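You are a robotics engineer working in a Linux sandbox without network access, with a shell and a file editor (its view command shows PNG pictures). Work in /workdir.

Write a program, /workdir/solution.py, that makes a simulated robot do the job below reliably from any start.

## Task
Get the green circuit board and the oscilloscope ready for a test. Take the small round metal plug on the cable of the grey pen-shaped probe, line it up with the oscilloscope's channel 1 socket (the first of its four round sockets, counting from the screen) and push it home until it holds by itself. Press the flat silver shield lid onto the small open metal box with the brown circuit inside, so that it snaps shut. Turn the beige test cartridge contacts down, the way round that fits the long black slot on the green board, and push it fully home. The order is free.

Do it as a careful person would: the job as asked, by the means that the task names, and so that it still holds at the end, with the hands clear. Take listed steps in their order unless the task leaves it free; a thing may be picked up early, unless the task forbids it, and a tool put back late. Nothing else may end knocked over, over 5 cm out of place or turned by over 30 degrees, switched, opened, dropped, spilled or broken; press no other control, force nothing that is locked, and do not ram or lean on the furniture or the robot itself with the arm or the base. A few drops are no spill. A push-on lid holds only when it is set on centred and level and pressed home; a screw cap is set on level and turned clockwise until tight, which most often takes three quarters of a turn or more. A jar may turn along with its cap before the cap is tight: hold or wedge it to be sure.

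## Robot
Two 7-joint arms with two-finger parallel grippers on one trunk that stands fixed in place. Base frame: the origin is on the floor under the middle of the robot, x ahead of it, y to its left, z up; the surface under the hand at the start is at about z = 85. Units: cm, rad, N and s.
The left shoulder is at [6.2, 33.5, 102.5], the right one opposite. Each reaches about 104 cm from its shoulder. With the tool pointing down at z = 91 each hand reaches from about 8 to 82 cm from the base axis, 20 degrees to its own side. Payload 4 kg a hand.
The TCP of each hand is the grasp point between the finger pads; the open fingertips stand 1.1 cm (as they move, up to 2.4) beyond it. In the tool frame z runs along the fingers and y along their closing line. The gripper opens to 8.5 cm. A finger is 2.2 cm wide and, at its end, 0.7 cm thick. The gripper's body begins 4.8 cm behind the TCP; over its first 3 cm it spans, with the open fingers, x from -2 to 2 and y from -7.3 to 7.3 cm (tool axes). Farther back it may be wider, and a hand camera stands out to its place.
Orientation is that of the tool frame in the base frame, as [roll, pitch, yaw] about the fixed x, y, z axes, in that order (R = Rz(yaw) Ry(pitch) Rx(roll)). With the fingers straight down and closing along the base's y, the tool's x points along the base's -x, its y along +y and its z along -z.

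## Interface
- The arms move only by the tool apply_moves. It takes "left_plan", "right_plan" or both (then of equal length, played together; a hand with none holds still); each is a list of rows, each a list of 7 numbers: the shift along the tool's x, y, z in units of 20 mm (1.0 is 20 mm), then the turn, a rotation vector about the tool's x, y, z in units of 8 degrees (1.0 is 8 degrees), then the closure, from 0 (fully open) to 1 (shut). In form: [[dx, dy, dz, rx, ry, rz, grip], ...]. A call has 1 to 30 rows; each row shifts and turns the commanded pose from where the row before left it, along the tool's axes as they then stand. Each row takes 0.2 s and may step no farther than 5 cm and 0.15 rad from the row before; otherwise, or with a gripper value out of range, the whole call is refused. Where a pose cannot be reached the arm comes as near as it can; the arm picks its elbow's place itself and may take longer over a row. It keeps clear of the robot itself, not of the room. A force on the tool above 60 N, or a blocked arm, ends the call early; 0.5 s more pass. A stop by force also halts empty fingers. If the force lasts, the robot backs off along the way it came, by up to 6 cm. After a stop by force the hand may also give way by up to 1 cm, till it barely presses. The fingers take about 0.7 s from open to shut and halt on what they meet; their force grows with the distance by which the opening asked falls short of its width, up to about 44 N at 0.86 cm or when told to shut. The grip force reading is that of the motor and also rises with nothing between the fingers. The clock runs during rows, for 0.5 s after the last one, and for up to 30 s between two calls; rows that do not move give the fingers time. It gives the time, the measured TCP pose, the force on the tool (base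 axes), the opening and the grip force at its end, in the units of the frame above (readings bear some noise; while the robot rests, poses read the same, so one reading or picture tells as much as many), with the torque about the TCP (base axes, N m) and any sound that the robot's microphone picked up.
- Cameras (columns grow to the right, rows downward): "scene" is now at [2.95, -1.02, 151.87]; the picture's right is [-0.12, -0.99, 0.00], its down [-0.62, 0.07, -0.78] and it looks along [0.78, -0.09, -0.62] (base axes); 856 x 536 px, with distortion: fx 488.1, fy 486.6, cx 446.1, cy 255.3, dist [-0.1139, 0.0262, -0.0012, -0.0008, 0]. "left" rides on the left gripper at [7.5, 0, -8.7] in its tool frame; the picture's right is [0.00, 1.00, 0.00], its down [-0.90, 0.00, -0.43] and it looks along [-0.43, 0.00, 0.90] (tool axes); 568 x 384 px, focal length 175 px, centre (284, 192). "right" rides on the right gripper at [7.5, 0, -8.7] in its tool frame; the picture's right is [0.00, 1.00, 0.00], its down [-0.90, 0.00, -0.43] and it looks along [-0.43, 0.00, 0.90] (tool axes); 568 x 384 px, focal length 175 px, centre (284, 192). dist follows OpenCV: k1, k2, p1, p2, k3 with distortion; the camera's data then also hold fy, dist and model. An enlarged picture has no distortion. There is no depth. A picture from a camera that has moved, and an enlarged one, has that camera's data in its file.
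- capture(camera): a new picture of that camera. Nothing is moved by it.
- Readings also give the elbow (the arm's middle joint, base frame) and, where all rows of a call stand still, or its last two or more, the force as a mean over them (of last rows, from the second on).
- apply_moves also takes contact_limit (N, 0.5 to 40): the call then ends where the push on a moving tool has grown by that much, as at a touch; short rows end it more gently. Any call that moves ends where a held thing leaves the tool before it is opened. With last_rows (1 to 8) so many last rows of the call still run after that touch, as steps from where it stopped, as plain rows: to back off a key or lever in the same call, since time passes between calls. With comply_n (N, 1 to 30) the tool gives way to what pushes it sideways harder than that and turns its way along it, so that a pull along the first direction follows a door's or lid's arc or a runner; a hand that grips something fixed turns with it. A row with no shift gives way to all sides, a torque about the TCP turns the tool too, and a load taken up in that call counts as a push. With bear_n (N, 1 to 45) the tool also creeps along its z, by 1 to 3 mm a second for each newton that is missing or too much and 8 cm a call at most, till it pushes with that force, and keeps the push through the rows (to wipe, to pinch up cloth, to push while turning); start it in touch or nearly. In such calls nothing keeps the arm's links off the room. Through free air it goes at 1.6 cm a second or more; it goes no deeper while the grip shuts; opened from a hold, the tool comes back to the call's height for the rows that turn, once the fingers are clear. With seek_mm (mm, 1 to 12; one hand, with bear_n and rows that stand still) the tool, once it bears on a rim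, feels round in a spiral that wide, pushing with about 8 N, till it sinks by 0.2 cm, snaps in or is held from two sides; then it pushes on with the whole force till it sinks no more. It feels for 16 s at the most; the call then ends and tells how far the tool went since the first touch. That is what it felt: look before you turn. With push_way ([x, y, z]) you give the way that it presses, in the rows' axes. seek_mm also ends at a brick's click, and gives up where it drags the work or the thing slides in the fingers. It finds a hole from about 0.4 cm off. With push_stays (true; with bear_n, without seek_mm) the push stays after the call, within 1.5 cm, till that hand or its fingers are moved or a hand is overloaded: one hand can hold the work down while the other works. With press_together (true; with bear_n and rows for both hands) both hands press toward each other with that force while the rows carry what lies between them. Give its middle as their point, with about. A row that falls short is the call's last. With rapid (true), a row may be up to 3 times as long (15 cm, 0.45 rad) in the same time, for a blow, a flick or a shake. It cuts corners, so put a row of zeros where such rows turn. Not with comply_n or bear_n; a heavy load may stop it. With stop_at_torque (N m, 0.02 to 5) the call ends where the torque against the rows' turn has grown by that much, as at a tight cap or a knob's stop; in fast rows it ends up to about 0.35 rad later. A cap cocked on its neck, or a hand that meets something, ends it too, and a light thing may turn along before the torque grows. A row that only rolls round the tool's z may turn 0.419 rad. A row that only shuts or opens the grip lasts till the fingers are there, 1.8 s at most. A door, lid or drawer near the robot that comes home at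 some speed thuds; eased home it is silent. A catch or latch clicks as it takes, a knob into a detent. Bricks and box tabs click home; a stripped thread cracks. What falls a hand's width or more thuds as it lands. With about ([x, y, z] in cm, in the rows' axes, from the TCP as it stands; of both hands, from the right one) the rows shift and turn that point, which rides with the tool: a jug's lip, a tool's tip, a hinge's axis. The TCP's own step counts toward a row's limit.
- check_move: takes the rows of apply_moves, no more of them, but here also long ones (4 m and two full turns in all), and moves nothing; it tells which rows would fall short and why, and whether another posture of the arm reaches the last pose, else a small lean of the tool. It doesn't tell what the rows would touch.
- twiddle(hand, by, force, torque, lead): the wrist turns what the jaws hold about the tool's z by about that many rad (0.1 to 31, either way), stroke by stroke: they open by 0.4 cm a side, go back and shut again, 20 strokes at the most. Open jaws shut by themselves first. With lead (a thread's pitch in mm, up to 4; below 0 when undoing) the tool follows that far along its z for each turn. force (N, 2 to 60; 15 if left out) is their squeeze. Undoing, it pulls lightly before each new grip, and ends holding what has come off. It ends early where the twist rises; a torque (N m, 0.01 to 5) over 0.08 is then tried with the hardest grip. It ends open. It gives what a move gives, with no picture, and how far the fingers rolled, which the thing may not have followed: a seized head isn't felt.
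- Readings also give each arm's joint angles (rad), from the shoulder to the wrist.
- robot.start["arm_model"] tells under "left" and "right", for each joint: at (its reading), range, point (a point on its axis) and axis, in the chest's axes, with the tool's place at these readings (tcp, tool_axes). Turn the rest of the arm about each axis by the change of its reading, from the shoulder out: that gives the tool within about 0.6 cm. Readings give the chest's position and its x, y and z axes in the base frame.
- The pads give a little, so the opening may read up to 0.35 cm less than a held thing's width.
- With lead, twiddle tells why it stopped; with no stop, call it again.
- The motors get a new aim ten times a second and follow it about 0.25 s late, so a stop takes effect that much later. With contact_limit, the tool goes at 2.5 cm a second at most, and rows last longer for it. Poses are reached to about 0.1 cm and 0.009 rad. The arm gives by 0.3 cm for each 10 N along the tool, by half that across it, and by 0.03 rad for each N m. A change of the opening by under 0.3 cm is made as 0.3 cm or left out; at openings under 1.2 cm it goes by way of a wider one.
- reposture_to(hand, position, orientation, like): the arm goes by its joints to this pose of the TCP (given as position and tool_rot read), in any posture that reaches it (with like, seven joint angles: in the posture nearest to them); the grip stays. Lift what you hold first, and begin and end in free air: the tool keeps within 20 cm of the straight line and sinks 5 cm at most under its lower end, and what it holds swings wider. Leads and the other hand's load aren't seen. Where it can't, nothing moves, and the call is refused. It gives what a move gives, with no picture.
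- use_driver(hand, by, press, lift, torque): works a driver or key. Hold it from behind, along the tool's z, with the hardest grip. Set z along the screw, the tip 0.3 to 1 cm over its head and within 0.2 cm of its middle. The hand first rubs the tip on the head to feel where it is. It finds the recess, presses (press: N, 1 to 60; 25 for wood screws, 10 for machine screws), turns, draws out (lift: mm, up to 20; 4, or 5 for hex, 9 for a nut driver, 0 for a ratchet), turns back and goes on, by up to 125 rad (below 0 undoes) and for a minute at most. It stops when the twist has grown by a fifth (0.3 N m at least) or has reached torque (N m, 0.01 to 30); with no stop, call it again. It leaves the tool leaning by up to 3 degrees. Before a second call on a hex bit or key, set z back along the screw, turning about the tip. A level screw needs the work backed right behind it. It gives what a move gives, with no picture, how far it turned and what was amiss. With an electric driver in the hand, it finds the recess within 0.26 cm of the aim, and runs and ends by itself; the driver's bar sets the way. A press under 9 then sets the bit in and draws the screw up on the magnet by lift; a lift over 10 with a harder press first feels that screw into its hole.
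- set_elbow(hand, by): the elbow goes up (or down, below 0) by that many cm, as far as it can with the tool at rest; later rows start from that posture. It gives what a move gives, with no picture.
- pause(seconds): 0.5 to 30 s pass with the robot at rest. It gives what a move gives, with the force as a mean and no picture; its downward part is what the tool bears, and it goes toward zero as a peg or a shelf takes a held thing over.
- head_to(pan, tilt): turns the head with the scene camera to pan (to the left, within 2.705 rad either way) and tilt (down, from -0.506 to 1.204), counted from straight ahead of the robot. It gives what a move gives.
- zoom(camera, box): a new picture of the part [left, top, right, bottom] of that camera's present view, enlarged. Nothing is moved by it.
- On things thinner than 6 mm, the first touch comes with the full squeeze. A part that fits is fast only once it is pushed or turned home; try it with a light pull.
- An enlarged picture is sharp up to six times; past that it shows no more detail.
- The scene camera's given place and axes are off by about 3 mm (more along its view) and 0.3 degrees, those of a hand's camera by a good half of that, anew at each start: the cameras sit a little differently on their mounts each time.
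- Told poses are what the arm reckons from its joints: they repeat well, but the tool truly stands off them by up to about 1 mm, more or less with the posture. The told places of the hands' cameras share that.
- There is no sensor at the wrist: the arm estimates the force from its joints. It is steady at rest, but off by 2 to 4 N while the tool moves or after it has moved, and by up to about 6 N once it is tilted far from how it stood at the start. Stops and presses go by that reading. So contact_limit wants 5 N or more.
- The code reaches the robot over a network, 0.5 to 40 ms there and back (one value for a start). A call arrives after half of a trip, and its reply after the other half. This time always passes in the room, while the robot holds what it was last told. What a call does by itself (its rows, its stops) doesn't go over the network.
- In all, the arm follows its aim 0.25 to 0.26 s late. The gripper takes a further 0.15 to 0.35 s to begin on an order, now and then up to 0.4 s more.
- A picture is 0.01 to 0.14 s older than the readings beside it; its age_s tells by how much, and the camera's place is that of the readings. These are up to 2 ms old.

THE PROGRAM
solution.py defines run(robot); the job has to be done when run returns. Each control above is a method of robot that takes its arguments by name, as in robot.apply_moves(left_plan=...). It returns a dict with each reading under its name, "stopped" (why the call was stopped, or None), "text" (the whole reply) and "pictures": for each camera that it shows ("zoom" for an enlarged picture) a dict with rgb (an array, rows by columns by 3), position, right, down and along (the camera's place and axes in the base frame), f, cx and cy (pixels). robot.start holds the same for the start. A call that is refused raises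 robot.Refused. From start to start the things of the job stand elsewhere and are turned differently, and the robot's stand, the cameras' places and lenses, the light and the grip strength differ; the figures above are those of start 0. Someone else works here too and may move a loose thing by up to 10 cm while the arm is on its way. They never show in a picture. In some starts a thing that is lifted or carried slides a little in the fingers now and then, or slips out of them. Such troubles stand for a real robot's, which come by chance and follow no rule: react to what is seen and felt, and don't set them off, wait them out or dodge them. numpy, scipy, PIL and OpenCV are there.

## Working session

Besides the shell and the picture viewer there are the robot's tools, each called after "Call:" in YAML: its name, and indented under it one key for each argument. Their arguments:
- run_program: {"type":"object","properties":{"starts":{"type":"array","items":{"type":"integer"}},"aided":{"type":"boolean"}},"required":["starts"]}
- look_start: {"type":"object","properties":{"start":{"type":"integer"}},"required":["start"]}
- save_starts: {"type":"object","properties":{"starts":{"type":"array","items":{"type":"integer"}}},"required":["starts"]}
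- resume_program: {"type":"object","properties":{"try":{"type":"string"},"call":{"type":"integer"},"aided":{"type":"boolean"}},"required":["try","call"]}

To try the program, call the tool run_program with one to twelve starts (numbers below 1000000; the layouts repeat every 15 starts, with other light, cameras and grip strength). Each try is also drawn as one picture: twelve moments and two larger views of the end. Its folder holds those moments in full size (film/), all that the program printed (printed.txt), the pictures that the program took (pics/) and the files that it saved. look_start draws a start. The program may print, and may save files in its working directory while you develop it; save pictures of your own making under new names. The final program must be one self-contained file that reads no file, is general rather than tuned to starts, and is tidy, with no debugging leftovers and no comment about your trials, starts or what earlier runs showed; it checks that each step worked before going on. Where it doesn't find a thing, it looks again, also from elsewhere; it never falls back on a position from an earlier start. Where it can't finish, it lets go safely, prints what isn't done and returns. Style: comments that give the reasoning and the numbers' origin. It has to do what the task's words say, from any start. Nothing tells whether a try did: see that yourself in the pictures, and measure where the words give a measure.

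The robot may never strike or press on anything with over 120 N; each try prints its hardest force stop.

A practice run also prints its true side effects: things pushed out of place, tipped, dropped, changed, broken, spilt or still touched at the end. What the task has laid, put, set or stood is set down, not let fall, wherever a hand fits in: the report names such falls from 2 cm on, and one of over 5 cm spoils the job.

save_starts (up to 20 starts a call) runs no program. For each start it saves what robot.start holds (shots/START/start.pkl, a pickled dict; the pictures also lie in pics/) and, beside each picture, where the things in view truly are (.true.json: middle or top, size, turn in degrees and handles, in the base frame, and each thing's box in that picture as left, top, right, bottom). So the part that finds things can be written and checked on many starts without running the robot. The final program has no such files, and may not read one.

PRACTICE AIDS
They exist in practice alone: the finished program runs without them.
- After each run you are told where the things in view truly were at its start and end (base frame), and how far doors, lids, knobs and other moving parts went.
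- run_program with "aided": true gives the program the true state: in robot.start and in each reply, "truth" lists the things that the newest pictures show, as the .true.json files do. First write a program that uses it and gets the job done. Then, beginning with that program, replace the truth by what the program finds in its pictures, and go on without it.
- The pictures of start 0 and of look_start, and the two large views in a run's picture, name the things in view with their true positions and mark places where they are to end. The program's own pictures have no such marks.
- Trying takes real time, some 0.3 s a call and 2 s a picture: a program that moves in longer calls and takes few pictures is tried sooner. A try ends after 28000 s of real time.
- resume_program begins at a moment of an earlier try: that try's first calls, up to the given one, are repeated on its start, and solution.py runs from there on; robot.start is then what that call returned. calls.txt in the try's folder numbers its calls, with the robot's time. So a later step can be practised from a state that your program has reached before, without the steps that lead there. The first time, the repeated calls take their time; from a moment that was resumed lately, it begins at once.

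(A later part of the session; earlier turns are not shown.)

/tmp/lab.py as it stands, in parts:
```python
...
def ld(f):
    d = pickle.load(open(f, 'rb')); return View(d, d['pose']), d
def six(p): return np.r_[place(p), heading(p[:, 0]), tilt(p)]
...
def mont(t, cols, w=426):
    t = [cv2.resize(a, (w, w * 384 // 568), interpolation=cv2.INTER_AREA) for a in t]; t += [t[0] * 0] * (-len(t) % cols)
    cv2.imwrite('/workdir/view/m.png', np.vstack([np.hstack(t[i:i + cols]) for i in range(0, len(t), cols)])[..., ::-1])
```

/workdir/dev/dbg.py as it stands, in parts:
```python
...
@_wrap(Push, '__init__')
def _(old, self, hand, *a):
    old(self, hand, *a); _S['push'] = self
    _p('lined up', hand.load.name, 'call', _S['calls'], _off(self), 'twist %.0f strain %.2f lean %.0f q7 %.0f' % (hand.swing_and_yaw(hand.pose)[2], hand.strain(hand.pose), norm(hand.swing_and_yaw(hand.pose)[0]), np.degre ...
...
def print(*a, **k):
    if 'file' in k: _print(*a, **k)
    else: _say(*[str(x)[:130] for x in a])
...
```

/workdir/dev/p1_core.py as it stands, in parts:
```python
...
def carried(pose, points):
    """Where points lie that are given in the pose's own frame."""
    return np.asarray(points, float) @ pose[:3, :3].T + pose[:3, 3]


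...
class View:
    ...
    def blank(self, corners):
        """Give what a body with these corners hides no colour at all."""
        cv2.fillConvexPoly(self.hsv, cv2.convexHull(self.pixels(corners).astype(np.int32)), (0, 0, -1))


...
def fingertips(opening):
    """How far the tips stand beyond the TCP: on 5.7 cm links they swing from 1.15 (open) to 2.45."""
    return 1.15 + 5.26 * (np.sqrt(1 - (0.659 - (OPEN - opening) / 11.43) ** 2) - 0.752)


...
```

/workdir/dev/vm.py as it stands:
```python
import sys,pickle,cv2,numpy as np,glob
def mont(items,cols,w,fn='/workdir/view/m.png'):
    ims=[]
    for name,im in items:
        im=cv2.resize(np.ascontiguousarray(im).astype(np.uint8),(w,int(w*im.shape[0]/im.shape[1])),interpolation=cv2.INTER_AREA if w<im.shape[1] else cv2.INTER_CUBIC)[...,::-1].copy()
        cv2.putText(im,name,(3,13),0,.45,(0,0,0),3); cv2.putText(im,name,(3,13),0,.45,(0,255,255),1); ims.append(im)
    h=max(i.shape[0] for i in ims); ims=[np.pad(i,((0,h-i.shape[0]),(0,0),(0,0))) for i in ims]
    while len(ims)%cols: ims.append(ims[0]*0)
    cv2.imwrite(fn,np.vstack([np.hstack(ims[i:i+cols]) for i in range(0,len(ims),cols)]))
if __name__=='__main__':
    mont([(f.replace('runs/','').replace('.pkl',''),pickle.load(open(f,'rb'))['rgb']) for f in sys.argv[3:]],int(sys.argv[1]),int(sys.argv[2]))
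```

Call:
run_program:
  starts: [60,64,67,68,69,70,58,59]

```text
start 60: the program ran to its end; ended at 136 s after 92 calls; force stops 0; side effects: modulator lid is still touched; picture: runs/034_start60/film.png
truly, at the start (base frame, cm): probe plug middle [71.3, -54.0, 85.7], turned -90.0 degrees; oscilloscope middle [96.7, 7.8, 94.3], turned -90.0 degrees; modulator box middle [64.5, 37.0, 86.4], turned -173.0 degrees; circuit board middle [57.8, 4.2, 86.3], turned -84.0 degrees; scrap tin middle [48.5, -14.0, 87.0], turned -90.0 degrees; board power switch middle [47.0, 10.9, 87.3], slid to 0.0 (shut 0.0, open 0.5)
truly, at the end (base frame, cm): probe plug middle [71.3, -54.0, 85.7], turned -90.0 degrees; oscilloscope middle [96.7, 7.8, 94.3], turned -90.0 degrees; modulator box middle [58.3, 34.2, 86.4], turned -165.0 degrees; circuit board middle [57.8, 4.2, 86.3], turned -84.0 degrees; shield lid middle [58.1, 34.5, 88.1], turned -165.0 degrees; channel switch middle [58.7, 31.8, 86.5], slid to 0.0 (shut 0.0, open 0.4); power connector middle [64.7, 25.2, 86.2], turned 109.0 degrees; grid mat middle [68.0, 24.5, 85.1], turned -90.0 degrees; wire middle [60.9, 19.7, 85.6]; wire middle [61.2, 18.9, 85.4]; wire middle [61.0, 18.7, 85.6]; wire middle [61.7, 18.6, 85.4]; supply lead plug middle [79.5, 40.1, 86.1], turned 180.0 degrees; supply lead middle [69.7, 54.0, 85.5]; board power switch middle [47.0, 10.9, 87.3], slid to 0.0 (shut 0.0, open 0.5); new carbon filter middle [34.0, -63.8, 85.6], turned 0.0 degrees
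truly, parts that move: board power switch slides from 0 (shut) to 5 (open) mm: 0 at the start, 0 to 0 on the way, 0 at the end; frequency button slides from 0 (shut) to 2 (open) mm: -0 at the start, -0 to -0 on the way, -0 at the end; peak volts button slides from 0 (shut) to 2 (open) mm: -0 at the start, -0 to -0 on the way, -0 at the end; auto button slides from 0 (shut) to 2 (open) mm: -0 at the start, -0 to -0 on the way, -0 at the end; volts knob turns from 0 (shut) to 270 (open) degrees: 0 at the start, 0 to 0 on the way, 0 at the end; output button slides from 0 (shut) to 2 (open) mm: -0 at the start, -0 to -0 on the way, -0 at the end; voltage dial turns from 0 (shut) to 270 (open) degrees: 0 at the start, 0 to 0 on the way, 0 at the end; channel switch slides from 0 (shut) to 4 (open) mm: -0 at the start, -0 to -0 on the way, 0 at the end
Traceback (most recent call last):
  File "solution.py", line 1512, in run
    try: _run(robot)
         ~~~~^^^^^^^
  File "solution.py", line 1547, in _run
    return _whole(robot)
  File "solution.py", line 1387, in run
    undone = [name for name, step in steps.items() if not job.complete(step)]
                                                          ~~~~~~~~~~~~^^^^^^
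  File "solution.py", line 1364, in complete
    if any(self.attempt(step) for _ in range(4)):
       ~~~^^^^^^^^^^^^^^^^^^^^^^^^^^^^^^^^^^^^^^
  File "solution.py", line 1364, in <genexpr>
    if any(self.attempt(step) for _ in range(4)):
           ~~~~~~~~~~~~^^^^^^
  File "solution.py", line 1353, in attempt
    action()
    ~~~~~~^^
  File "solution.py", line 1192, in shut_lid
    push = Push(hand, box @ seat, -Z, home=0.3)
  File "solution.py", line 1443, in <lambda>
    setattr(cls, name, lambda self, *a, **k: f(old, self, *a, **k))
                                             ~^^^^^^^^^^^^^^^^^^^^
TypeError: _() got an unexpected keyword argument 'home'

start 64: the program ran to its end; ended at 140 s after 87 calls; force stops 0; side effects: modulator lid is still touched; picture: runs/034_start64/film.png
truly, at the start (base frame, cm): probe plug middle [71.3, -54.0, 85.7], turned -90.0 degrees; oscilloscope middle [96.7, 7.8, 94.3], turned -90.0 degrees; modulator box middle [47.4, 6.1, 86.4], turned 178.0 degrees; circuit board middle [75.7, 7.9, 86.3], turned 6.0 degrees; scrap tin middle [48.5, -14.0, 87.0], turned -90.0 degrees; power connector middle [54.7, 14.6, 86.2], turned -161.0 degrees
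truly, at the end (base frame, cm): probe plug middle [71.3, -54.0, 85.7], turned -90.0 degrees; oscilloscope middle [96.7, 7.8, 94.3], turned -90.0 degrees; modulator box middle [47.4, 6.1, 86.4], turned 178.0 degrees; circuit board middle [75.7, 7.9, 86.3], turned 6.0 degrees; shield lid middle [47.4, 6.4, 88.1], turned 178.0 degrees; channel switch middle [47.1, 3.7, 86.5], slid to -0.0 (shut 0.0, open 0.4); power connector middle [54.7, 14.6, 86.2], turned -161.0 degrees; scrap tin middle [48.5, -14.0, 87.0], turned -90.0 degrees; grid mat middle [68.0, 24.5, 85.1], turned -90.0 degrees; new carbon filter middle [34.0, -63.8, 85.6], turned 0.0 degrees; iron cord middle [69.6, -16.9, 87.2]; soldering mat middle [70.1, -22.9, 85.2], turned -90.0 degrees; clear tip cover middle [83.8, -11.4, 85.8], turned -90.0 degrees; pliers middle [58.1, -67.3, 85.8], turned 0.0 degrees; probe cable middle [58.8, -47.8, 85.2]; soldering iron middle [73.8, -30.1, 89.6], turned -12.0 degrees
truly, parts that move: auto button slides from 0 (shut) to 2 (open) mm: -0 at the start, -0 to -0 on the way, -0 at the end; volts knob turns from 0 (shut) to 270 (open) degrees: 0 at the start, 0 to 0 on the way, 0 at the end; channel switch slides from 0 (shut) to 4 (open) mm: -0 at the start, -0 to -0 on the way, -0 at the end; frequency button slides from 0 (shut) to 2 (open) mm: -0 at the start, -0 to -0 on the way, -0 at the end; peak volts button slides from 0 (shut) to 2 (open) mm: -0 at the start, -0 to -0 on the way, -0 at the end; trace up button slides from 0 (shut) to 2 (open) mm: -0 at the start, -0 to -0 on the way, -0 at the end; output button slides from 0 (shut) to 2 (open) mm: -0 at the start, -0 to -0 on the way, -0 at the end; voltage dial turns from 0 (shut) to 270 (open) degrees: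 0 at the start, 0 to 0 on the way, 0 at the end
Traceback (most recent call last):
  File "solution.py", line 1512, in run
    try: _run(robot)
         ~~~~^^^^^^^
  File "solution.py", line 1547, in _run
    return _whole(robot)
  File "solution.py", line 1387, in run
    undone = [name for name, step in steps.items() if not job.complete(step)]
                                                          ~~~~~~~~~~~~^^^^^^
  File "solution.py", line 1364, in complete
    if any(self.attempt(step) for _ in range(4)):
       ~~~^^^^^^^^^^^^^^^^^^^^^^^^^^^^^^^^^^^^^^
  File "solution.py", line 1364, in <genexpr>
    if any(self.attempt(step) for _ in range(4)):
           ~~~~~~~~~~~~^^^^^^
  File "solution.py", line 1353, in attempt
    action()
    ~~~~~~^^
  File "solution.py", line 1192, in shut_lid
    push = Push(hand, box @ seat, -Z, home=0.3)
  File "solution.py", line 1443, in <lambda>
    setattr(cls, name, lambda self, *a, **k: f(old, self, *a, **k))
                                             ~^^^^^^^^^^^^^^^^^^^^
TypeError: _() got an unexpected keyword argument 'home'

start 67: the program ran to its end; ended at 166 s after 100 calls; force stops 0; side effects: none; picture: runs/034_start67/film.png
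truly, at the start (base frame, cm): probe plug middle [71.3, -54.0, 85.7], turned -90.0 degrees; oscilloscope middle [96.7, 7.8, 94.3], turned -90.0 degrees; modulator box middle [51.4, 37.1, 86.4], turned -51.0 degrees; circuit board middle [66.7, 5.6, 86.3], turned -90.0 degrees; scrap tin middle [48.5, -14.0, 87.0], turned -90.0 degrees
truly, at the end (base frame, cm): probe plug middle [71.3, -54.0, 85.7], turned -90.0 degrees; oscilloscope middle [96.7, 7.8, 94.3], turned -90.0 degrees; modulator box middle [51.4, 37.1, 86.4], turned -51.0 degrees; circuit board middle [66.8, 5.6, 86.3], turned -90.0 degrees; test cartridge middle [60.2, 4.8, 89.9], turned -90.0 degrees; board power switch middle [56.7, 13.3, 87.3], slid to 0.0 (shut 0.0, open 0.5); pulled capacitor middle [54.6, 16.8, 85.5], turned 105.0 degrees; pulled capacitor middle [57.1, 17.3, 85.5], turned 129.0 degrees; scrap tin middle [48.5, -14.0, 87.0], turned -90.0 degrees; pulled capacitor middle [60.0, 17.5, 85.5], turned -154.0 degrees; pulled capacitor middle [56.0, 19.9, 85.5], turned -56.0 degrees; pulled capacitor middle [59.8, 19.8, 85.5], turned -178.0 degrees; pulled capacitor middle [60.2, 22.0, 85.5], turned -131.0 degrees; iron cord middle [69.6, -16.9, 87.2]; wire middle [71.4, 19.7, 85.4]; wire middle [71.6, 20.0, 85.4]
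truly, parts that move: channel switch slides from 0 (shut) to 4 (open) mm: 0 at the start, 0 to 0 on the way, 0 at the end; output button slides from 0 (shut) to 2 (open) mm: -0 at the start, -0 to -0 on the way, -0 at the end; voltage dial turns from 0 (shut) to 270 (open) degrees: 0 at the start, 0 to 0 on the way, 0 at the end; extractor switch turns from 0 (shut) to 24 (open) degrees: -0 at the start, -0 to -0 on the way, -0 at the end; board power switch slides from 0 (shut) to 5 (open) mm: 0 at the start, 0 to 0 on the way, 0 at the end; volts knob turns from 0 (shut) to 270 (open) degrees: 0 at the start, 0 to 0 on the way, 0 at the end; timebase knob turns from 0 (shut) to 270 (open) degrees: 0 at the start, 0 to 0 on the way, 0 at the end; reset button slides from 0 (shut) to 2 (open) mm: -0 at the start, -0 to -0 on the way, -0 at the end
 57.6 #36 STAGED DROP ('cartL', 1) [40.17 13.01 93.85]
 59.9 #38 Trouble: staged drop.
160.7 #96 result True

start 68: the program ran to its end; ended at 230 s after 136 calls; force stops 0; side effects: none; picture: runs/034_start68/film.png
truly, at the start (base frame, cm): probe plug middle [71.3, -64.0, 85.7], turned -90.0 degrees; oscilloscope middle [96.6, -2.2, 94.3], turned -90.0 degrees; modulator box middle [47.7, 23.2, 86.4], turned 67.0 degrees; circuit board middle [66.7, -4.4, 86.3], turned -90.0 degrees; scrap tin middle [48.5, -24.0, 87.0], turned -90.0 degrees
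truly, at the end (base frame, cm): probe plug middle [71.3, -64.0, 85.7], turned -90.0 degrees; oscilloscope middle [96.6, -2.2, 94.3], turned -90.0 degrees; modulator box middle [47.7, 23.2, 86.4], turned 67.0 degrees; circuit board middle [66.7, -4.4, 86.3], turned -90.0 degrees; test cartridge middle [46.5, 2.1, 85.9], turned -152.0 degrees; board power switch middle [56.6, 3.3, 87.3], slid to 0.0 (shut 0.0, open 0.5); pulled capacitor middle [57.1, 7.3, 85.5], turned 129.0 degrees; scrap tin middle [48.5, -24.0, 87.0], turned -90.0 degrees; grid mat middle [68.0, 14.5, 85.1], turned -90.0 degrees; new carbon filter middle [34.0, -73.8, 85.6], turned 0.0 degrees; iron cord middle [69.6, -26.9, 87.2]; power connector middle [75.7, 15.8, 86.2], turned 103.0 degrees
truly, parts that move: channel switch slides from 0 (shut) to 4 (open) mm: 0 at the start, 0 to 0 on the way, 0 at the end; voltage dial turns from 0 (shut) to 270 (open) degrees: 0 at the start, 0 to 0 on the way, 0 at the end; extractor switch turns from 0 (shut) to 24 (open) degrees: -0 at the start, -0 to -0 on the way, -0 at the end; output button slides from 0 (shut) to 2 (open) mm: -0 at the start, -0 to -0 on the way, -0 at the end; eraser start button slides from 0 (shut) to 2 (open) mm: -0 at the start, -0 to -0 on the way, -0 at the end; reset button slides from 0 (shut) to 2 (open) mm: -0 at the start, -0 to -0 on the way, -0 at the end; board power switch slides from 0 (shut) to 5 (open) mm: 0 at the start, 0 to 0 on the way, 0 at the end
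 83.6 #53 STAGED DROP ('cartR', 0.45) [48.85 -3.97 95.84]
 85.8 #55 Trouble: staged drop.
117.4 #69 Trouble: the left hand cannot reach [49. -3. 93.].
134.9 #76 Trouble: the left hand cannot reach [49. -3. 93.].
151.6 #83 Trouble: the left hand cannot reach [49. -3. 93.].
154.3 #86 Trouble: the left hand cannot reach [ 44.   0. 104.].
156.5 #89 Trouble: the left hand cannot reach [ 45.  -1. 104.].
158.6 #92 Trouble: the left hand cannot reach [ 46.  -1. 104.].
160.8 #95 Trouble: the left hand cannot reach [ 46.  -1. 104.].
162.9 #98 Trouble: the left hand cannot reach [ 46.  -2. 104.].
165.0 #101 Trouble: the left hand cannot reach [ 47.  -2. 104.].
206.3 #123 Trouble: the left hand cannot reach [49. -3. 93.].
223.8 #130 Trouble: the left hand cannot reach [49. -3. 93.].
225.7 #132 result False

start 69: the program ran to its end; ended at 211 s after 125 calls; force stops 0; side effects: none; picture: runs/034_start69/film.png
truly, at the start (base frame, cm): probe plug middle [71.3, -54.0, 85.7], turned -90.0 degrees; oscilloscope middle [96.7, 7.8, 94.3], turned -90.0 degrees; modulator box middle [65.1, 37.3, 86.4], turned -142.0 degrees; circuit board middle [66.7, 5.6, 86.3], turned -90.0 degrees; scrap tin middle [48.5, -14.0, 87.0], turned -90.0 degrees; board power switch middle [56.6, 13.3, 87.3], slid to 0.0 (shut 0.0, open 0.5)
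truly, at the end (base frame, cm): probe plug middle [71.3, -54.0, 85.7], turned -90.0 degrees; oscilloscope middle [96.7, 7.8, 94.3], turned -90.0 degrees; modulator box middle [65.1, 37.3, 86.4], turned -142.0 degrees; circuit board middle [66.7, 5.6, 86.3], turned -90.0 degrees; test cartridge middle [60.2, 4.8, 89.9], turned -90.0 degrees; reset button middle [56.6, -1.7, 86.7], slid to -0.0 (shut 0.0, open 0.2); board power switch middle [56.7, 13.3, 87.3], slid to 0.0 (shut 0.0, open 0.5); pulled capacitor middle [54.6, 16.8, 85.5], turned 105.0 degrees; pulled capacitor middle [57.1, 17.3, 85.5], turned 129.0 degrees; pulled capacitor middle [60.0, 17.5, 85.5], turned -154.0 degrees; pulled capacitor middle [56.0, 19.9, 85.5], turned -56.0 degrees; pulled capacitor middle [59.8, 19.8, 85.5], turned -178.0 degrees; scrap tin middle [44.8, -16.2, 87.0], turned -75.0 degrees; pulled capacitor middle [57.8, 22.3, 85.5], turned -127.0 degrees; pulled capacitor middle [60.2, 22.0, 85.5], turned -131.0 degrees; iron cord middle [69.6, -16.9, 87.2]
truly, parts that move: board power switch slides from 0 (shut) to 5 (open) mm: 0 at the start, 0 to 0 on the way, 0 at the end; output button slides from 0 (shut) to 2 (open) mm: -0 at the start, -0 to -0 on the way, -0 at the end; voltage dial turns from 0 (shut) to 270 (open) degrees: 0 at the start, 0 to 0 on the way, 0 at the end; extractor switch turns from 0 (shut) to 24 (open) degrees: -0 at the start, -0 to -0 on the way, -0 at the end; timebase knob turns from 0 (shut) to 270 (open) degrees: 0 at the start, 0 to 0 on the way, 0 at the end; auto button slides from 0 (shut) to 2 (open) mm: -0 at the start, -0 to -0 on the way, -0 at the end; run stop button slides from 0 (shut) to 2 (open) mm: -0 at the start, -0 to -0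 on the way, -0 at the end; volts knob turns from 0 (shut) to 270 (open) degrees: 0 at the start, 0 to 0 on the way, 0 at the end
 87.9 #53 STAGED DROP ('cartR', 1) [59.6  -1.23 95.77]
 90.1 #55 Trouble: staged drop.
205.8 #121 result True

start 70: the program ran to its end; ended at 183 s after 114 calls; force stops 0; side effects: none; picture: runs/034_start70/film.png
truly, at the start (base frame, cm): probe plug middle [71.3, -49.0, 85.7], turned -90.0 degrees; oscilloscope middle [96.7, 12.8, 94.3], turned -90.0 degrees; modulator box middle [63.7, 36.0, 86.4], turned 104.0 degrees; circuit board middle [66.7, 10.6, 86.3], turned -90.0 degrees; scrap tin middle [48.5, -9.0, 87.0], turned -90.0 degrees
truly, at the end (base frame, cm): probe plug middle [88.7, 10.9, 88.3], turned 57.0 degrees; oscilloscope middle [96.8, 12.8, 94.3], turned -89.0 degrees; modulator box middle [63.7, 36.0, 86.4], turned 104.0 degrees; circuit board middle [66.7, 10.6, 86.3], turned -90.0 degrees; frequency button middle [91.1, 27.0, 98.4], slid to -0.0 (shut 0.0, open 0.2); peak volts button middle [91.1, 27.0, 96.4], slid to -0.0 (shut 0.0, open 0.2); trace up button middle [91.1, 27.0, 94.4], slid to -0.0 (shut 0.0, open 0.2); auto button middle [91.4, 2.7, 99.2], slid to -0.0 (shut 0.0, open 0.2); volts knob middle [90.7, 6.1, 94.0], turned to 0.0 degrees (shut 0.0, open 270.0); run stop button middle [91.4, -0.7, 99.2], slid to -0.0 (shut 0.0, open 0.2); timebase knob middle [90.8, 2.3, 94.0], turned to 0.0 degrees (shut 0.0, open 270.0); board power switch middle [56.6, 18.3, 87.3], slid to 0.0 (shut 0.0, open 0.5); reset button middle [56.5, 3.3, 86.7], slid to -0.0 (shut 0.0, open 0.2); wire middle [72.0, 24.5, 85.4]; wire middle [71.4, 24.7, 85.4]; wire middle [71.6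, 24.9, 85.4]
truly, parts that move: board power switch slides from 0 (shut) to 5 (open) mm: 0 at the start, 0 to 0 on the way, 0 at the end; top tool unit drawer slides from 0 (shut) to 465 (open) mm: 0 at the start, 0 to 0 on the way, 0 at the end; temperature dial turns from 0 (shut) to 270 (open) degrees: 0 at the start, 0 to 0 on the way, 0 at the end; volts knob turns from 0 (shut) to 270 (open) degrees: 0 at the start, 0 to 0 on the way, 0 at the end; timebase knob turns from 0 (shut) to 270 (open) degrees: 0 at the start, 0 to 0 on the way, 0 at the end; auto button slides from 0 (shut) to 2 (open) mm: -0 at the start, -0 to -0 on the way, -0 at the end; run stop button slides from 0 (shut) to 2 (open) mm: -0 at the start, -0 to -0 on the way, -0 at the end; trigger level knob turns from 0 (shut) to 270 (open) degrees: 135 at the start, 135 to 135 on the way, 135 at the end
 56.2 #37 STAGED DROP ('plug', 1) [ 55.98 -42.98  96.98]
 58.5 #39 Trouble: staged drop.
 82.2 #54 Trouble: the plug is no longer under the hand.
176.2 #110 result True

start 58: the program ran to its end; ended at 353 s after 199 calls; force stops 0; side effects: none; picture: runs/034_start58/film.png
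truly, at the start (base frame, cm): probe plug middle [71.3, -54.0, 85.7], turned -90.0 degrees; oscilloscope middle [96.7, 7.8, 94.3], turned -90.0 degrees; modulator box middle [59.2, 32.5, 86.4], turned -175.0 degrees; circuit board middle [71.4, 6.0, 86.3], turned 2.0 degrees; scrap tin middle [48.5, -14.0, 87.0], turned -90.0 degrees; power connector middle [51.0, 14.4, 86.2], turned -166.0 degrees; wire middle [56.2, 10.2, 85.4]
truly, at the end (base frame, cm): probe plug middle [71.3, -54.0, 85.7], turned -90.0 degrees; oscilloscope middle [96.7, 7.8, 94.3], turned -90.0 degrees; modulator box middle [59.2, 32.5, 86.4], turned -175.0 degrees; circuit board middle [71.4, 6.0, 86.3], turned 2.0 degrees; scrap tin middle [48.5, -14.0, 87.0], turned -90.0 degrees; new carbon filter middle [34.0, -63.8, 85.6], turned 0.0 degrees; test cartridge middle [55.7, 2.9, 85.9], turned -104.0 degrees; iron cord middle [69.6, -16.9, 87.2]; soldering mat middle [70.1, -22.9, 85.2], turned -90.0 degrees; soldering iron middle [73.8, -30.1, 89.6], turned -12.0 degrees; probe cable middle [58.8, -47.8, 85.2]; oscilloscope probe middle [67.6, -41.0, 85.5], turned 0.0 degrees; wire middle [56.2, 10.2, 85.4]; wire middle [57.2, 10.3, 85.4]; wire middle [56.9, 10.5, 85.4]; iron stand middle [75.1, -30.4, 87.8], turned -12.0 degrees
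truly, parts that move: output button slides from 0 (shut) to 2 (open) mm: -0 at the start, -0 to -0 on the way, -0 at the end; voltage dial turns from 0 (shut) to 270 (open) degrees: 0 at the start, 0 to 0 on the way, 0 at the end; extractor switch turns from 0 (shut) to 24 (open) degrees: -0 at the start, -0 to -0 on the way, -0 at the end; board power switch slides from 0 (shut) to 5 (open) mm: 0 at the start, 0 to 0 on the way, 0 at the end
 84.8 #53 STAGED DROP ('cartR', 0.3) [50.36  0.82 95.79]
 87.1 #55 Trouble: staged drop.
133.2 #76 Trouble: the left hand cannot reach [ 51. -29.  94.].
138.7 #80 Trouble: the left hand cannot reach [ 51. -28.  93.].
144.0 #84 Trouble: the left hand cannot reach [ 51. -28.  93.].
207.7 #114 Trouble: the left hand cannot reach [ 51. -29.  94.].
213.4 #118 Trouble: the left hand cannot reach [ 51. -28.  93.].
218.7 #122 Trouble: the left hand cannot reach [ 51. -28.  93.].
223.9 #126 Trouble: the left hand cannot reach [ 51. -28.  93.].
311.9 #175 Trouble: the cartridge cannot be made out.
334.4 #185 Trouble: the left hand cannot reach [ 51. -28.  93.].
339.7 #189 Trouble: the left hand cannot reach [ 51. -28.  93.].
345.0 #193 Trouble: the left hand cannot reach [ 51. -28.  93.].
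348.2 #195 result False

start 59: the program ran to its end; ended at 286 s after 169 calls; force stops 0; side effects: none; picture: runs/034_start59/film.png
truly, at the start (base frame, cm): probe plug middle [71.3, -54.0, 85.7], turned -90.0 degrees; oscilloscope middle [96.7, 7.8, 94.3], turned -90.0 degrees; modulator box middle [60.0, 27.6, 86.4], turned -25.0 degrees; circuit board middle [69.1, 4.2, 86.3], turned -86.0 degrees; scrap tin middle [48.5, -14.0, 87.0], turned -90.0 degrees
truly, at the end (base frame, cm): probe plug middle [71.3, -54.0, 85.7], turned -90.0 degrees; oscilloscope middle [96.7, 7.8, 94.3], turned -90.0 degrees; modulator box middle [60.0, 27.6, 86.4], turned -25.0 degrees; circuit board middle [69.1, 4.2, 86.3], turned -86.0 degrees; test cartridge middle [62.7, 3.0, 89.9], turned -86.0 degrees; board power switch middle [58.5, 11.3, 87.3], slid to 0.0 (shut 0.0, open 0.5); scrap tin middle [48.5, -14.0, 87.0], turned -90.0 degrees; pulled capacitor middle [54.6, 16.8, 85.5], turned 105.0 degrees; pulled capacitor middle [57.1, 17.3, 85.5], turned 129.0 degrees; pulled capacitor middle [60.0, 17.5, 85.5], turned -154.0 degrees; pulled capacitor middle [59.8, 19.8, 85.5], turned -178.0 degrees; iron cord middle [69.6, -16.9, 87.2]; wire middle [72.8, 18.6, 85.4]; wire middle [73.0, 18.8, 85.4]; wire middle [73.5, 18.5, 85.4]; wire middle [72.7, 19.6, 85.4]
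truly, parts that move: output button slides from 0 (shut) to 2 (open) mm: -0 at the start, -0 to -0 on the way, -0 at the end; voltage dial turns from 0 (shut) to 270 (open) degrees: 0 at the start, 0 to 0 on the way, 0 at the end; extractor switch turns from 0 (shut) to 24 (open) degrees: -0 at the start, -0 to -0 on the way, -0 at the end; timebase knob turns from 0 (shut) to 270 (open) degrees: 0 at the start, 0 to 0 on the way, 0 at the end; auto button slides from 0 (shut) to 2 (open) mm: -0 at the start, -0 to -0 on the way, -0 at the end; run stop button slides from 0 (shut) to 2 (open) mm: -0 at the start, -0 to -0 on the way, -0 at the end; volts knob turns from 0 (shut) to 270 (open) degrees: 0 at the start, 0 to 0 on the way, 0 at the end; reset button slides from 0 (shut) to 2 (open) mm: -0 at the start, -0 to -0 on the way, -0 at the end
 86.0 #53 STAGED DROP ('cartR', 0.8) [58.53 -2.19 95.77]
 88.3 #55 Trouble: staged drop.
164.3 #94 Trouble: the cartridge cannot be made out.
281.0 #165 result True
```

```bash
cd /workdir; sed -i 's/^def _(old, self, hand, \*a):$/def _(old, self, hand, *a, **k):/; s/    old(self, hand, \*a); _S\[.push.\] = self/    old(self, hand, *a, **k); _S["push"] = self/' dev/dbg.py; grep -n '_S\["push"\] = self' -B2 dev/dbg.py; for s in 68 58; do echo == $s; awk '/STAGED/{p=1} p' runs/034_start$s/log.txt | cut -c1-210 | head -32; done; echo == 60; cut -c1-170 runs/034_start60/log.txt | head -24; echo == 64; cut -c1-170 runs/034_start64/log.txt | head -24
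```

```text
72-@_wrap(Push, '__init__')
73-def _(old, self, hand, *a, **k):
74:    old(self, hand, *a, **k); _S["push"] = self
== 68
 83.6 #53 STAGED DROP ('cartR', 0.45) [48.85 -3.97 95.84]
 85.8 #55 Trouble: staged drop.
100.8 unfold left [-101.   -9.  -42.   94.  -11.   84.   29.] [-1. 20. -0. 71. -0. 88.  1.] 5.1 s
105.5 locate cartridge v9 [ 46.04   2.97  85.9  118.    -1.  ] [0.26 0.26 0.27 0.97 0.93 0.85]
108.4 locate cartridge v10 [ 46.14   2.87  85.9  118.    -1.  ] [0.31 0.29 0.26 0.97 0.91 0.85]
108.4 measure cartridge v11 [ 46.16   2.77  85.86 117.79   0.  ] match [0.92 0.91 0.91 0.91]
117.4   call 69   ['left hand out of reach, approached as far as the arm can: row 24 (row 24: joint 6 at its end (1 is at the shoulder); short by 0.3 cm and 0.087 rad)']
117.4 #69 Trouble: the left hand cannot reach [49. -3. 93.].
119.2   call 71   ['left hand out of reach, approached as far as the arm can: row 1 (row 1: joint 6 at its end (1 is at the shoulder); short by 1.0 cm and 0.0 rad)']
125.7 locate cartridge v12 [ 46.06   2.87  85.9  118.    -1.  ] [0.32 0.29 0.26 0.97 0.91 0.85]
125.7 measure cartridge v13 [ 46.11   2.79  85.91 117.66   0.  ] match [1.   1.   0.98 0.98]
134.9   call 76   ['left hand out of reach, approached as far as the arm can: row 24 (row 24: joint 6 at its end (1 is at the shoulder); short by 0.3 cm and 0.087 rad)']
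134.9 #76 Trouble: the left hand cannot reach [49. -3. 93.].
136.7   call 78   ['left hand out of reach, approached as far as the arm can: row 1 (row 1: joint 6 at its end (1 is at the shoulder); short by 1.0 cm and 0.0 rad)']
143.2 locate cartridge v14 [ 46.11   2.89  85.9  118.    -1.  ] [0.31 0.29 0.26 0.96 0.91 0.85]
143.2 measure cartridge v15 [ 46.12   2.81  85.93 117.63   0.  ] match [0.98 0.98 0.98 0.98]
151.6   call 83   ['left hand out of reach, approached as far as the arm can: row 24 (row 24: joint 6 at its end (1 is at the shoulder); short by 0.3 cm and 0.087 rad)']
151.6 #83 Trouble: the left hand cannot reach [49. -3. 93.].
153.3   call 85   ['left hand out of reach, approached as far as the arm can: row 1 (row 1: joint 6 at its end (1 is at the shoulder); short by 1.0 cm and 0.0 rad)']
154.3   call 86   ['left hand out of reach, approached as far as the arm can: row 2 (row 2: joint 6 at its end (1 is at the shoulder); short by 2.4 cm and 0.017 rad)']
154.3 #86 Trouble: the left hand cannot reach [ 44.   0. 104.].
155.8   call 88   ['left hand out of reach, approached as far as the arm can: row 1 (row 1: joint 6 at its end (1 is at the shoulder); short by 0.9 cm and 0.017 rad)']
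156.5   call 89   ['left hand out of reach, approached as far as the arm can: row 1 (row 1: joint 6 at its end (1 is at the shoulder); short by 1.8 cm and 0.017 rad)']
156.5 #89 Trouble: the left hand cannot reach [ 45.  -1. 104.].
157.9   call 91   ['left hand out of reach, approached as far as the arm can: row 1 (row 1: joint 6 at its end (1 is at the shoulder); short by 0.9 cm and 0.017 rad)']
158.6   call 92   ['left hand out of reach, approached as far as the arm can: row 1 (row 1: joint 6 at its end (1 is at the shoulder); short by 1.4 cm and 0.0 rad)']
158.6 #92 Trouble: the left hand cannot reach [ 46.  -1. 104.].
160.1   call 94   ['left hand out of reach, approached as far as the arm can: row 1 (row 1: joint 6 at its end (1 is at the shoulder); short by 0.9 cm and 0.017 rad)']
160.8   call 95   ['left hand out of reach, approached as far as the arm can: row 1 (row 1: joint 6 at its end (1 is at the shoulder); short by 2.5 cm and 0.0 rad)']
160.8 #95 Trouble: the left hand cannot reach [ 46.  -1. 104.].
162.2   call 97   ['left hand out of reach, approached as far as the arm can: row 1 (row 1: joint 6 at its end (1 is at the shoulder); short by 0.9 cm and 0.017 rad)']
162.9   call 98   ['left hand out of reach, approached as far as the arm can: row 1 (row 1: joint 6 at its end (1 is at the shoulder); short by 1.7 cm and 0.0 rad)']
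== 58
 84.8 #53 STAGED DROP ('cartR', 0.3) [50.36  0.82 95.79]
 87.1 #55 Trouble: staged drop.
101.9 unfold left [-90.  -9. -34.  94.  -9.  84.  27.] [-1. 20. -0. 72. -0. 88.  1.] 4.7 s
106.6 locate cartridge v9 [ 56.41   2.62  85.9  -14.     1.  ] [0.89 0.76 0.62 0.64 0.62 0.58]
111.0 locate cartridge v10 [57.91 -8.98 85.9  86.   -1.  ] [0.3  0.28 0.27 0.66 0.65 0.63]
118.8 locate cartridge v11 [  56.51  -19.88   87.   -104.     -1.  ] [0.32 0.32 0.36 0.63 0.64 0.63]
126.2 locate cartridge v12 [ 53.31 -24.18  85.9  100.    -1.  ] [0.37 0.38 0.39 0.68 0.66 0.66]
129.3 locate cartridge v13 [ 56.71 -23.98  85.9   34.    -1.  ] [0.23 0.26 0.24 0.71 0.69 0.68]
133.2   call 76   ['left hand out of reach, approached as far as the arm can: row 8 (row 8: joint 4 at its end (1 is at the shoulder); short by 0.7 cm and 0.122 rad)']
133.2 #76 Trouble: the left hand cannot reach [ 51. -29.  94.].
136.0   call 78   ['left hand out of reach, approached as far as the arm can: row 2 (row 2: joint 4 at its end (1 is at the shoulder); short by 0.7 cm and 0.0 rad)']
138.7   call 80   ['left hand out of reach, approached as far as the arm can: row 2 (row 2: joint 4 at its end (1 is at the shoulder); short by 0.7 cm and 0.122 rad)']
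138.7 #80 Trouble: the left hand cannot reach [ 51. -28.  93.].
141.6   call 82   ['left hand out of reach, approached as far as the arm can: row 2 (row 2: joint 4 at its end (1 is at the shoulder); short by 0.7 cm and 0.0 rad)']
144.0   call 84   ['left hand out of reach, approached as far as the arm can: row 1 (row 1: joint 4 at its end (1 is at the shoulder); short by 0.4 cm and 0.052 rad)']
144.0 #84 Trouble: the left hand cannot reach [ 51. -28.  93.].
148.1   call 86   ['left hand out of reach, approached as far as the arm can: row 2 (row 2: joint 4 at its end (1 is at the shoulder); short by 0.7 cm and 0.0 rad)']
165.2 locate socket head [89.    5.5  88.25  0.    1.  ] [0.79]
169.1 locate cartridge head [ 55.91 -10.38  85.9  -12.    -1.  ] [0.72 0.7  0.68 0.72 0.72 0.72]
179.7 unfold left [ 64. -42.  49.  96.  39. 103. -39.] [-1. 20.  0. 72.  0. 88.  1.] 10.6 s
184.1 locate cartridge v14 [ 56.61   1.22  87.   -16.     1.  ] [0.68 0.74 0.64 0.66 0.66 0.66]
186.8 locate cartridge v15 [57.31 -9.58 85.9  96.   -1.  ] [0.32 0.28 0.26 0.67 0.66 0.64]
192.2 locate cartridge v16 [  56.41  -19.88   87.   -104.     -1.  ] [0.32 0.32 0.37 0.63 0.64 0.62]
199.8 locate cartridge v17 [ 53.31 -24.08  85.9  100.    -1.  ] [0.37 0.38 0.39 0.68 0.66 0.66]
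203.5 locate cartridge v18 [ 56.71 -23.98  85.9   34.    -1.  ] [0.22 0.22 0.21 0.71 0.69 0.68]
207.7   call 114   ['left hand out of reach, approached as far as the arm can: row 8 (row 8: joint 4 at its end (1 is at the shoulder); short by 0.6 cm and 0.122 rad)']
207.7 #114 Trouble: the left hand cannot reach [ 51. -29.  94.].
210.8   call 116   ['left hand out of reach, approached as far as the arm can: row 2 (row 2: joint 4 at its end (1 is at the shoulder); short by 0.7 cm and 0.0 rad)']
213.4   call 118   ['left hand out of reach, approached as far as the arm can: row 2 (row 2: joint 4 at its end (1 is at the shoulder); short by 0.7 cm and 0.122 rad)']
213.4 #118 Trouble: the left hand cannot reach [ 51. -28.  93.].
216.5   call 120   ['left hand out of reach, approached as far as the arm can: row 2 (row 2: joint 4 at its end (1 is at the shoulder); short by 0.7 cm and 0.0 rad)']
218.7   call 122   ['left hand out of reach, approached as far as the arm can: row 1 (row 1: joint 4 at its end (1 is at the shoulder); short by 0.4 cm and 0.052 rad)']
== 60
  5.8 camera left [ 0.12 -0.08  0.03] match 1.00
 14.1 camera right [-0.17 -0.01 -0.08] match 1.00
 16.5 locate box head None [0.01]
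 16.5 locate box head None [0.01]
 20.8 unfold left [-20.  -9.  23.  96.   1.  83.  13.] [-1. 20.  0. 72.  0. 88.  1.] 4.3 s
 39.6 unfold right [  2. -12.  39.  96.   6.  83.   7.] [-0. 20.  1. 72. -0. 88.  1.] 2.6 s
 55.1 locate box head [64.3  37.4  87.39  6.    1.  ] [0.88]
 60.2 unfold left [-32.  -8.  14.  96.  -1.  83.  16.] [-1. 20. -1. 71.  0. 88.  1.] 5.1 s
 62.2 locate box v15 [64.3  37.3  87.39  6.    1.  ] [0.9]
 62.2 measure box v16 [64.4  37.32 87.42  7.28  0.  ] match [0.97]
 67.8 locate lid head None [0.01]
 67.8 locate lid head None [0.01]
 71.8 unfold left [-26.  -9.  19.  96.   0.  83.  14.] [-1. 20. -1. 72.  0. 88.  1.] 4.0 s
 90.3 unfold right [-31.  -8.  14.  96.  -1.  83.  15.] [-1. 20. -0. 72.  0. 88.  1.] 2.3 s
105.7 locate lid head [72.3 37.6 85.6 90.   1. ] [1.]
111.1 unfold left [-32.  -8.  13.  96.  -1.  82.  15.] [-1. 20. -1. 71.  0. 88.  0.] 5.4 s
114.5 locate lid v29 [72.4 37.6 85.6 90.   1. ] [1.]
114.5 measure lid v30 [72.44 37.58 85.6  89.77  0.  ] match [1.   0.79]
117.1 measure lid v31 [72.46 37.6  85.61 89.81  0.  ] match [1.]
122.7   call 80 STOP stopped in row 11 (left hand): the force on the tool changed by as much as was asked; the  []
125.8 seize lid call 82 opening 7.37 grip 37.0 F [-0.9 -0.4  2.4] tcp z 86.80 in tool [-0.02 -0.03  1.19]
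129.0 rim v32 GONE [ 0.3   0.46  0.05 -0.    0.   -7.46] [0.15 0.63 0.56]
130.6 locate box v33 [58.1  34.52 87.39  6.    1.  ] [0.65]
132.2 locate box v34 [58.2  34.52 87.39 16.    1.  ] [0.89]
== 64
  5.8 camera left [ 0.05  0.08 -0.02] match 1.00
 14.0 camera right [ 0.11 -0.   -0.18] match 1.00
 16.5 locate box head None [0.01]
 16.5 locate box head None [0.01]
 20.1 unfold left [-18.  -9.  24.  96.   2.  83.  13.] [-0. 20.  0. 72.  0. 88.  1.] 3.6 s
 38.1 unfold right [-15. -10.  27.  96.   2.  83.  12.] [-1. 20.  1. 72. -0. 88.  1.] 2.7 s
 54.2 locate box head [47.4   6.4  87.39 -6.    1.  ] [0.78]
 60.2 unfold left [-32.  -8.  14.  96.  -1.  83.  16.] [-1. 20. -1. 72.  0. 88.  1.] 6.0 s
 64.8 locate box v15 [47.4   6.4  87.39 -2.    1.  ] [0.91]
 64.8 measure box v16 [47.43  6.45 87.43 -2.17  0.  ] match [0.91]
 71.6 locate lid head None [0.01]
 71.6 locate lid head None [0.01]
 75.6 unfold left [ -5. -10.  35.  96.   4.  83.  10.] [ 0. 20.  1. 71. -0. 88.  1.] 4.0 s
 93.1 unfold right [-32.  -8.  14.  96.  -1.  82.  16.] [-1. 21. -0. 71.  0. 89.  1.] 2.2 s
108.8 locate lid head [72.5 37.5 85.6 90.   1. ] [1.]
115.1 unfold left [-31.  -8.  14.  96.  -1.  82.  15.] [-1. 20. -1. 72.  0. 88.  1.] 6.3 s
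119.2 locate lid v29 [72.5 37.6 85.6 90.   1. ] [1.]
119.2 measure lid v30 [72.49 37.56 85.6  90.23  0.  ] match [1.   0.73]
121.8 measure lid v31 [72.47 37.61 85.58 90.2   0.  ] match [1.]
127.6   call 81 STOP stopped in row 12 (left hand): the force on the tool changed by as much as was asked; the  []
131.1 seize lid call 83 opening 7.37 grip 41.1 F [ 0.1  0.7 -2.4] tcp z 86.83 in tool [-0.05 -0.05  1.25]
137.4 rim v32 OK [ 0.06  0.02 -0.01 -0.    0.01 -0.22] [0.96]
137.4 grip left lid v33 [-0.   -0.   -0.02] [ 0.1   0.02 -0.02] match 0.80 4 open 7.37
139.7 Traceback (most recent call last):
```

```bash
cd /workdir; cat > /tmp/t2.py <<'E'
exec(open('/tmp/lab.py').read())
t=[]
for f in ['runs/034_start58/v_09_wide_cartridge.pkl','runs/034_start58/v_10_wide_cartridge.pkl','runs/034_start58/v_14_wide_cartridge.pkl','runs/034_start68/v_10_wide_cartridge.pkl']:
    v,d=ld(f); print(six(d['tcp']), d['centre'])
    im=v.rgb.astype(np.uint8).copy()
    op=7.85
    ends = ((1.2, op / 2, op / 2 + 0.9, fingertips(op)), (2, op / 2, 7.3, -4.8))
    for side in (1, -1):
        v.blank(carried(d['tcp'], [(x, side * y, z) for half, inner, outer, z in ends for x in (-half, half) for y in (inner, outer)]))
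    im[v.hsv[...,2]<0]=(255,0,255)
    t.append(im)
mont(t,2,568)
E
python3 /tmp/t2.py; awk '/STAGED/{p=1} p' runs/034_start59/log.txt | cut -c1-170 | head -24
```

```text
[ 50.67   4.19  95.19 -95.28   0.09] [50.51  2.12 85.9 ]
[ 54.26   2.39  95.95 -13.98   0.02] [56.41  2.62 85.9 ]
[ 53.92  -9.94  95.28 -12.2    0.09] [ 55.91 -10.38  85.9 ]
[ 44.47   4.46  95.9  -61.99   0.24] [46.04  2.97 85.9 ]
 86.0 #53 STAGED DROP ('cartR', 0.8) [58.53 -2.19 95.77]
 88.3 #55 Trouble: staged drop.
103.1 unfold left [-90.  -8. -33.  95.  -9.  84.  27.] [-1. 20. -1. 71.  1. 88.  0.] 4.7 s
107.5 locate cartridge v9 [ 55.     0.63  85.9  176.    -1.  ] [0.4  0.39 0.39 0.87 0.85 0.81]
111.9 locate cartridge v10 [57.4  -9.27 85.9  90.   -1.  ] [0.36 0.34 0.34 0.64 0.62 0.6 ]
116.6 locate cartridge v11 [  56.6   -20.07   85.9  -102.     -1.  ] [0.24 0.27 0.27 0.59 0.58 0.56]
123.9 locate cartridge v12 [ 45.6  -19.37  88.1  -46.    -1.  ] [0.28 0.28 0.32 0.58 0.58 0.59]
130.3 locate cartridge v13 None [0.17 0.17 0.18 0.56 0.56 0.54]
130.3 measure cartridge v14 None match [0.17 0.16 0.16 0.16]
149.7 locate cartridge head [  53.     -0.07   88.1  -122.     -1.  ] [0.42 0.42 0.42 0.79 0.8  0.81]
159.1 unfold left [ 27. -19.  52.  97.  16.  85.  -5.] [-0. 20.  1. 72.  0. 88.  1.] 9.4 s
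164.3 locate cartridge v15 [ 55.2    0.53  85.9  174.    -1.  ] [0.39 0.39 0.39 0.93 0.92 0.88]
164.3 #94 Trouble: the cartridge cannot be made out.
173.2 locate cartridge v16 [ 55.     0.33  85.9  176.    -1.  ] [0.36 0.34 0.34 0.85 0.83 0.77]
173.2 measure cartridge v17 [ 55.02   0.26  86.12 174.2    4.58] match [0.91 0.91 0.86 0.86]
183.6 measure cartridge v18 [ 55.09   0.26  86.19 174.28   5.26] match [1.   1.   1.   0.72]
191.6   call 106 STOP stopped in row 12 (left hand): the force on the tool changed by as much as was asked; the  []
194.6 seize cartridge call 108 opening 7.21 grip 34.4 F [ 2.   1.3 -0.2] tcp z 87.31 in tool [0.01 0.03 1.12]
194.6 LAY DOWN cartridge
202.8   call 111 STOP stopped in row 15 (left hand): the force on the tool changed by as much as was asked; the  []
207.4 locate cartridge v19 [ 36.89  31.77  85.9  -90.    -1.  ] [0.29 0.29 0.28 0.89 0.83 0.76]
207.4 measure cartridge v20 [ 37.1   31.85  85.64 -90.32   0.  ] match [0.91 0.91 0.91 0.73]
214.4 measure cartridge v21 [ 37.08  31.85  85.57 -90.52   0.  ] match [0.9 0.9 0.9 0.9]
220.9   call 122 STOP stopped in row 7 (left hand): the force on the tool changed by as much as was asked; the c []
```

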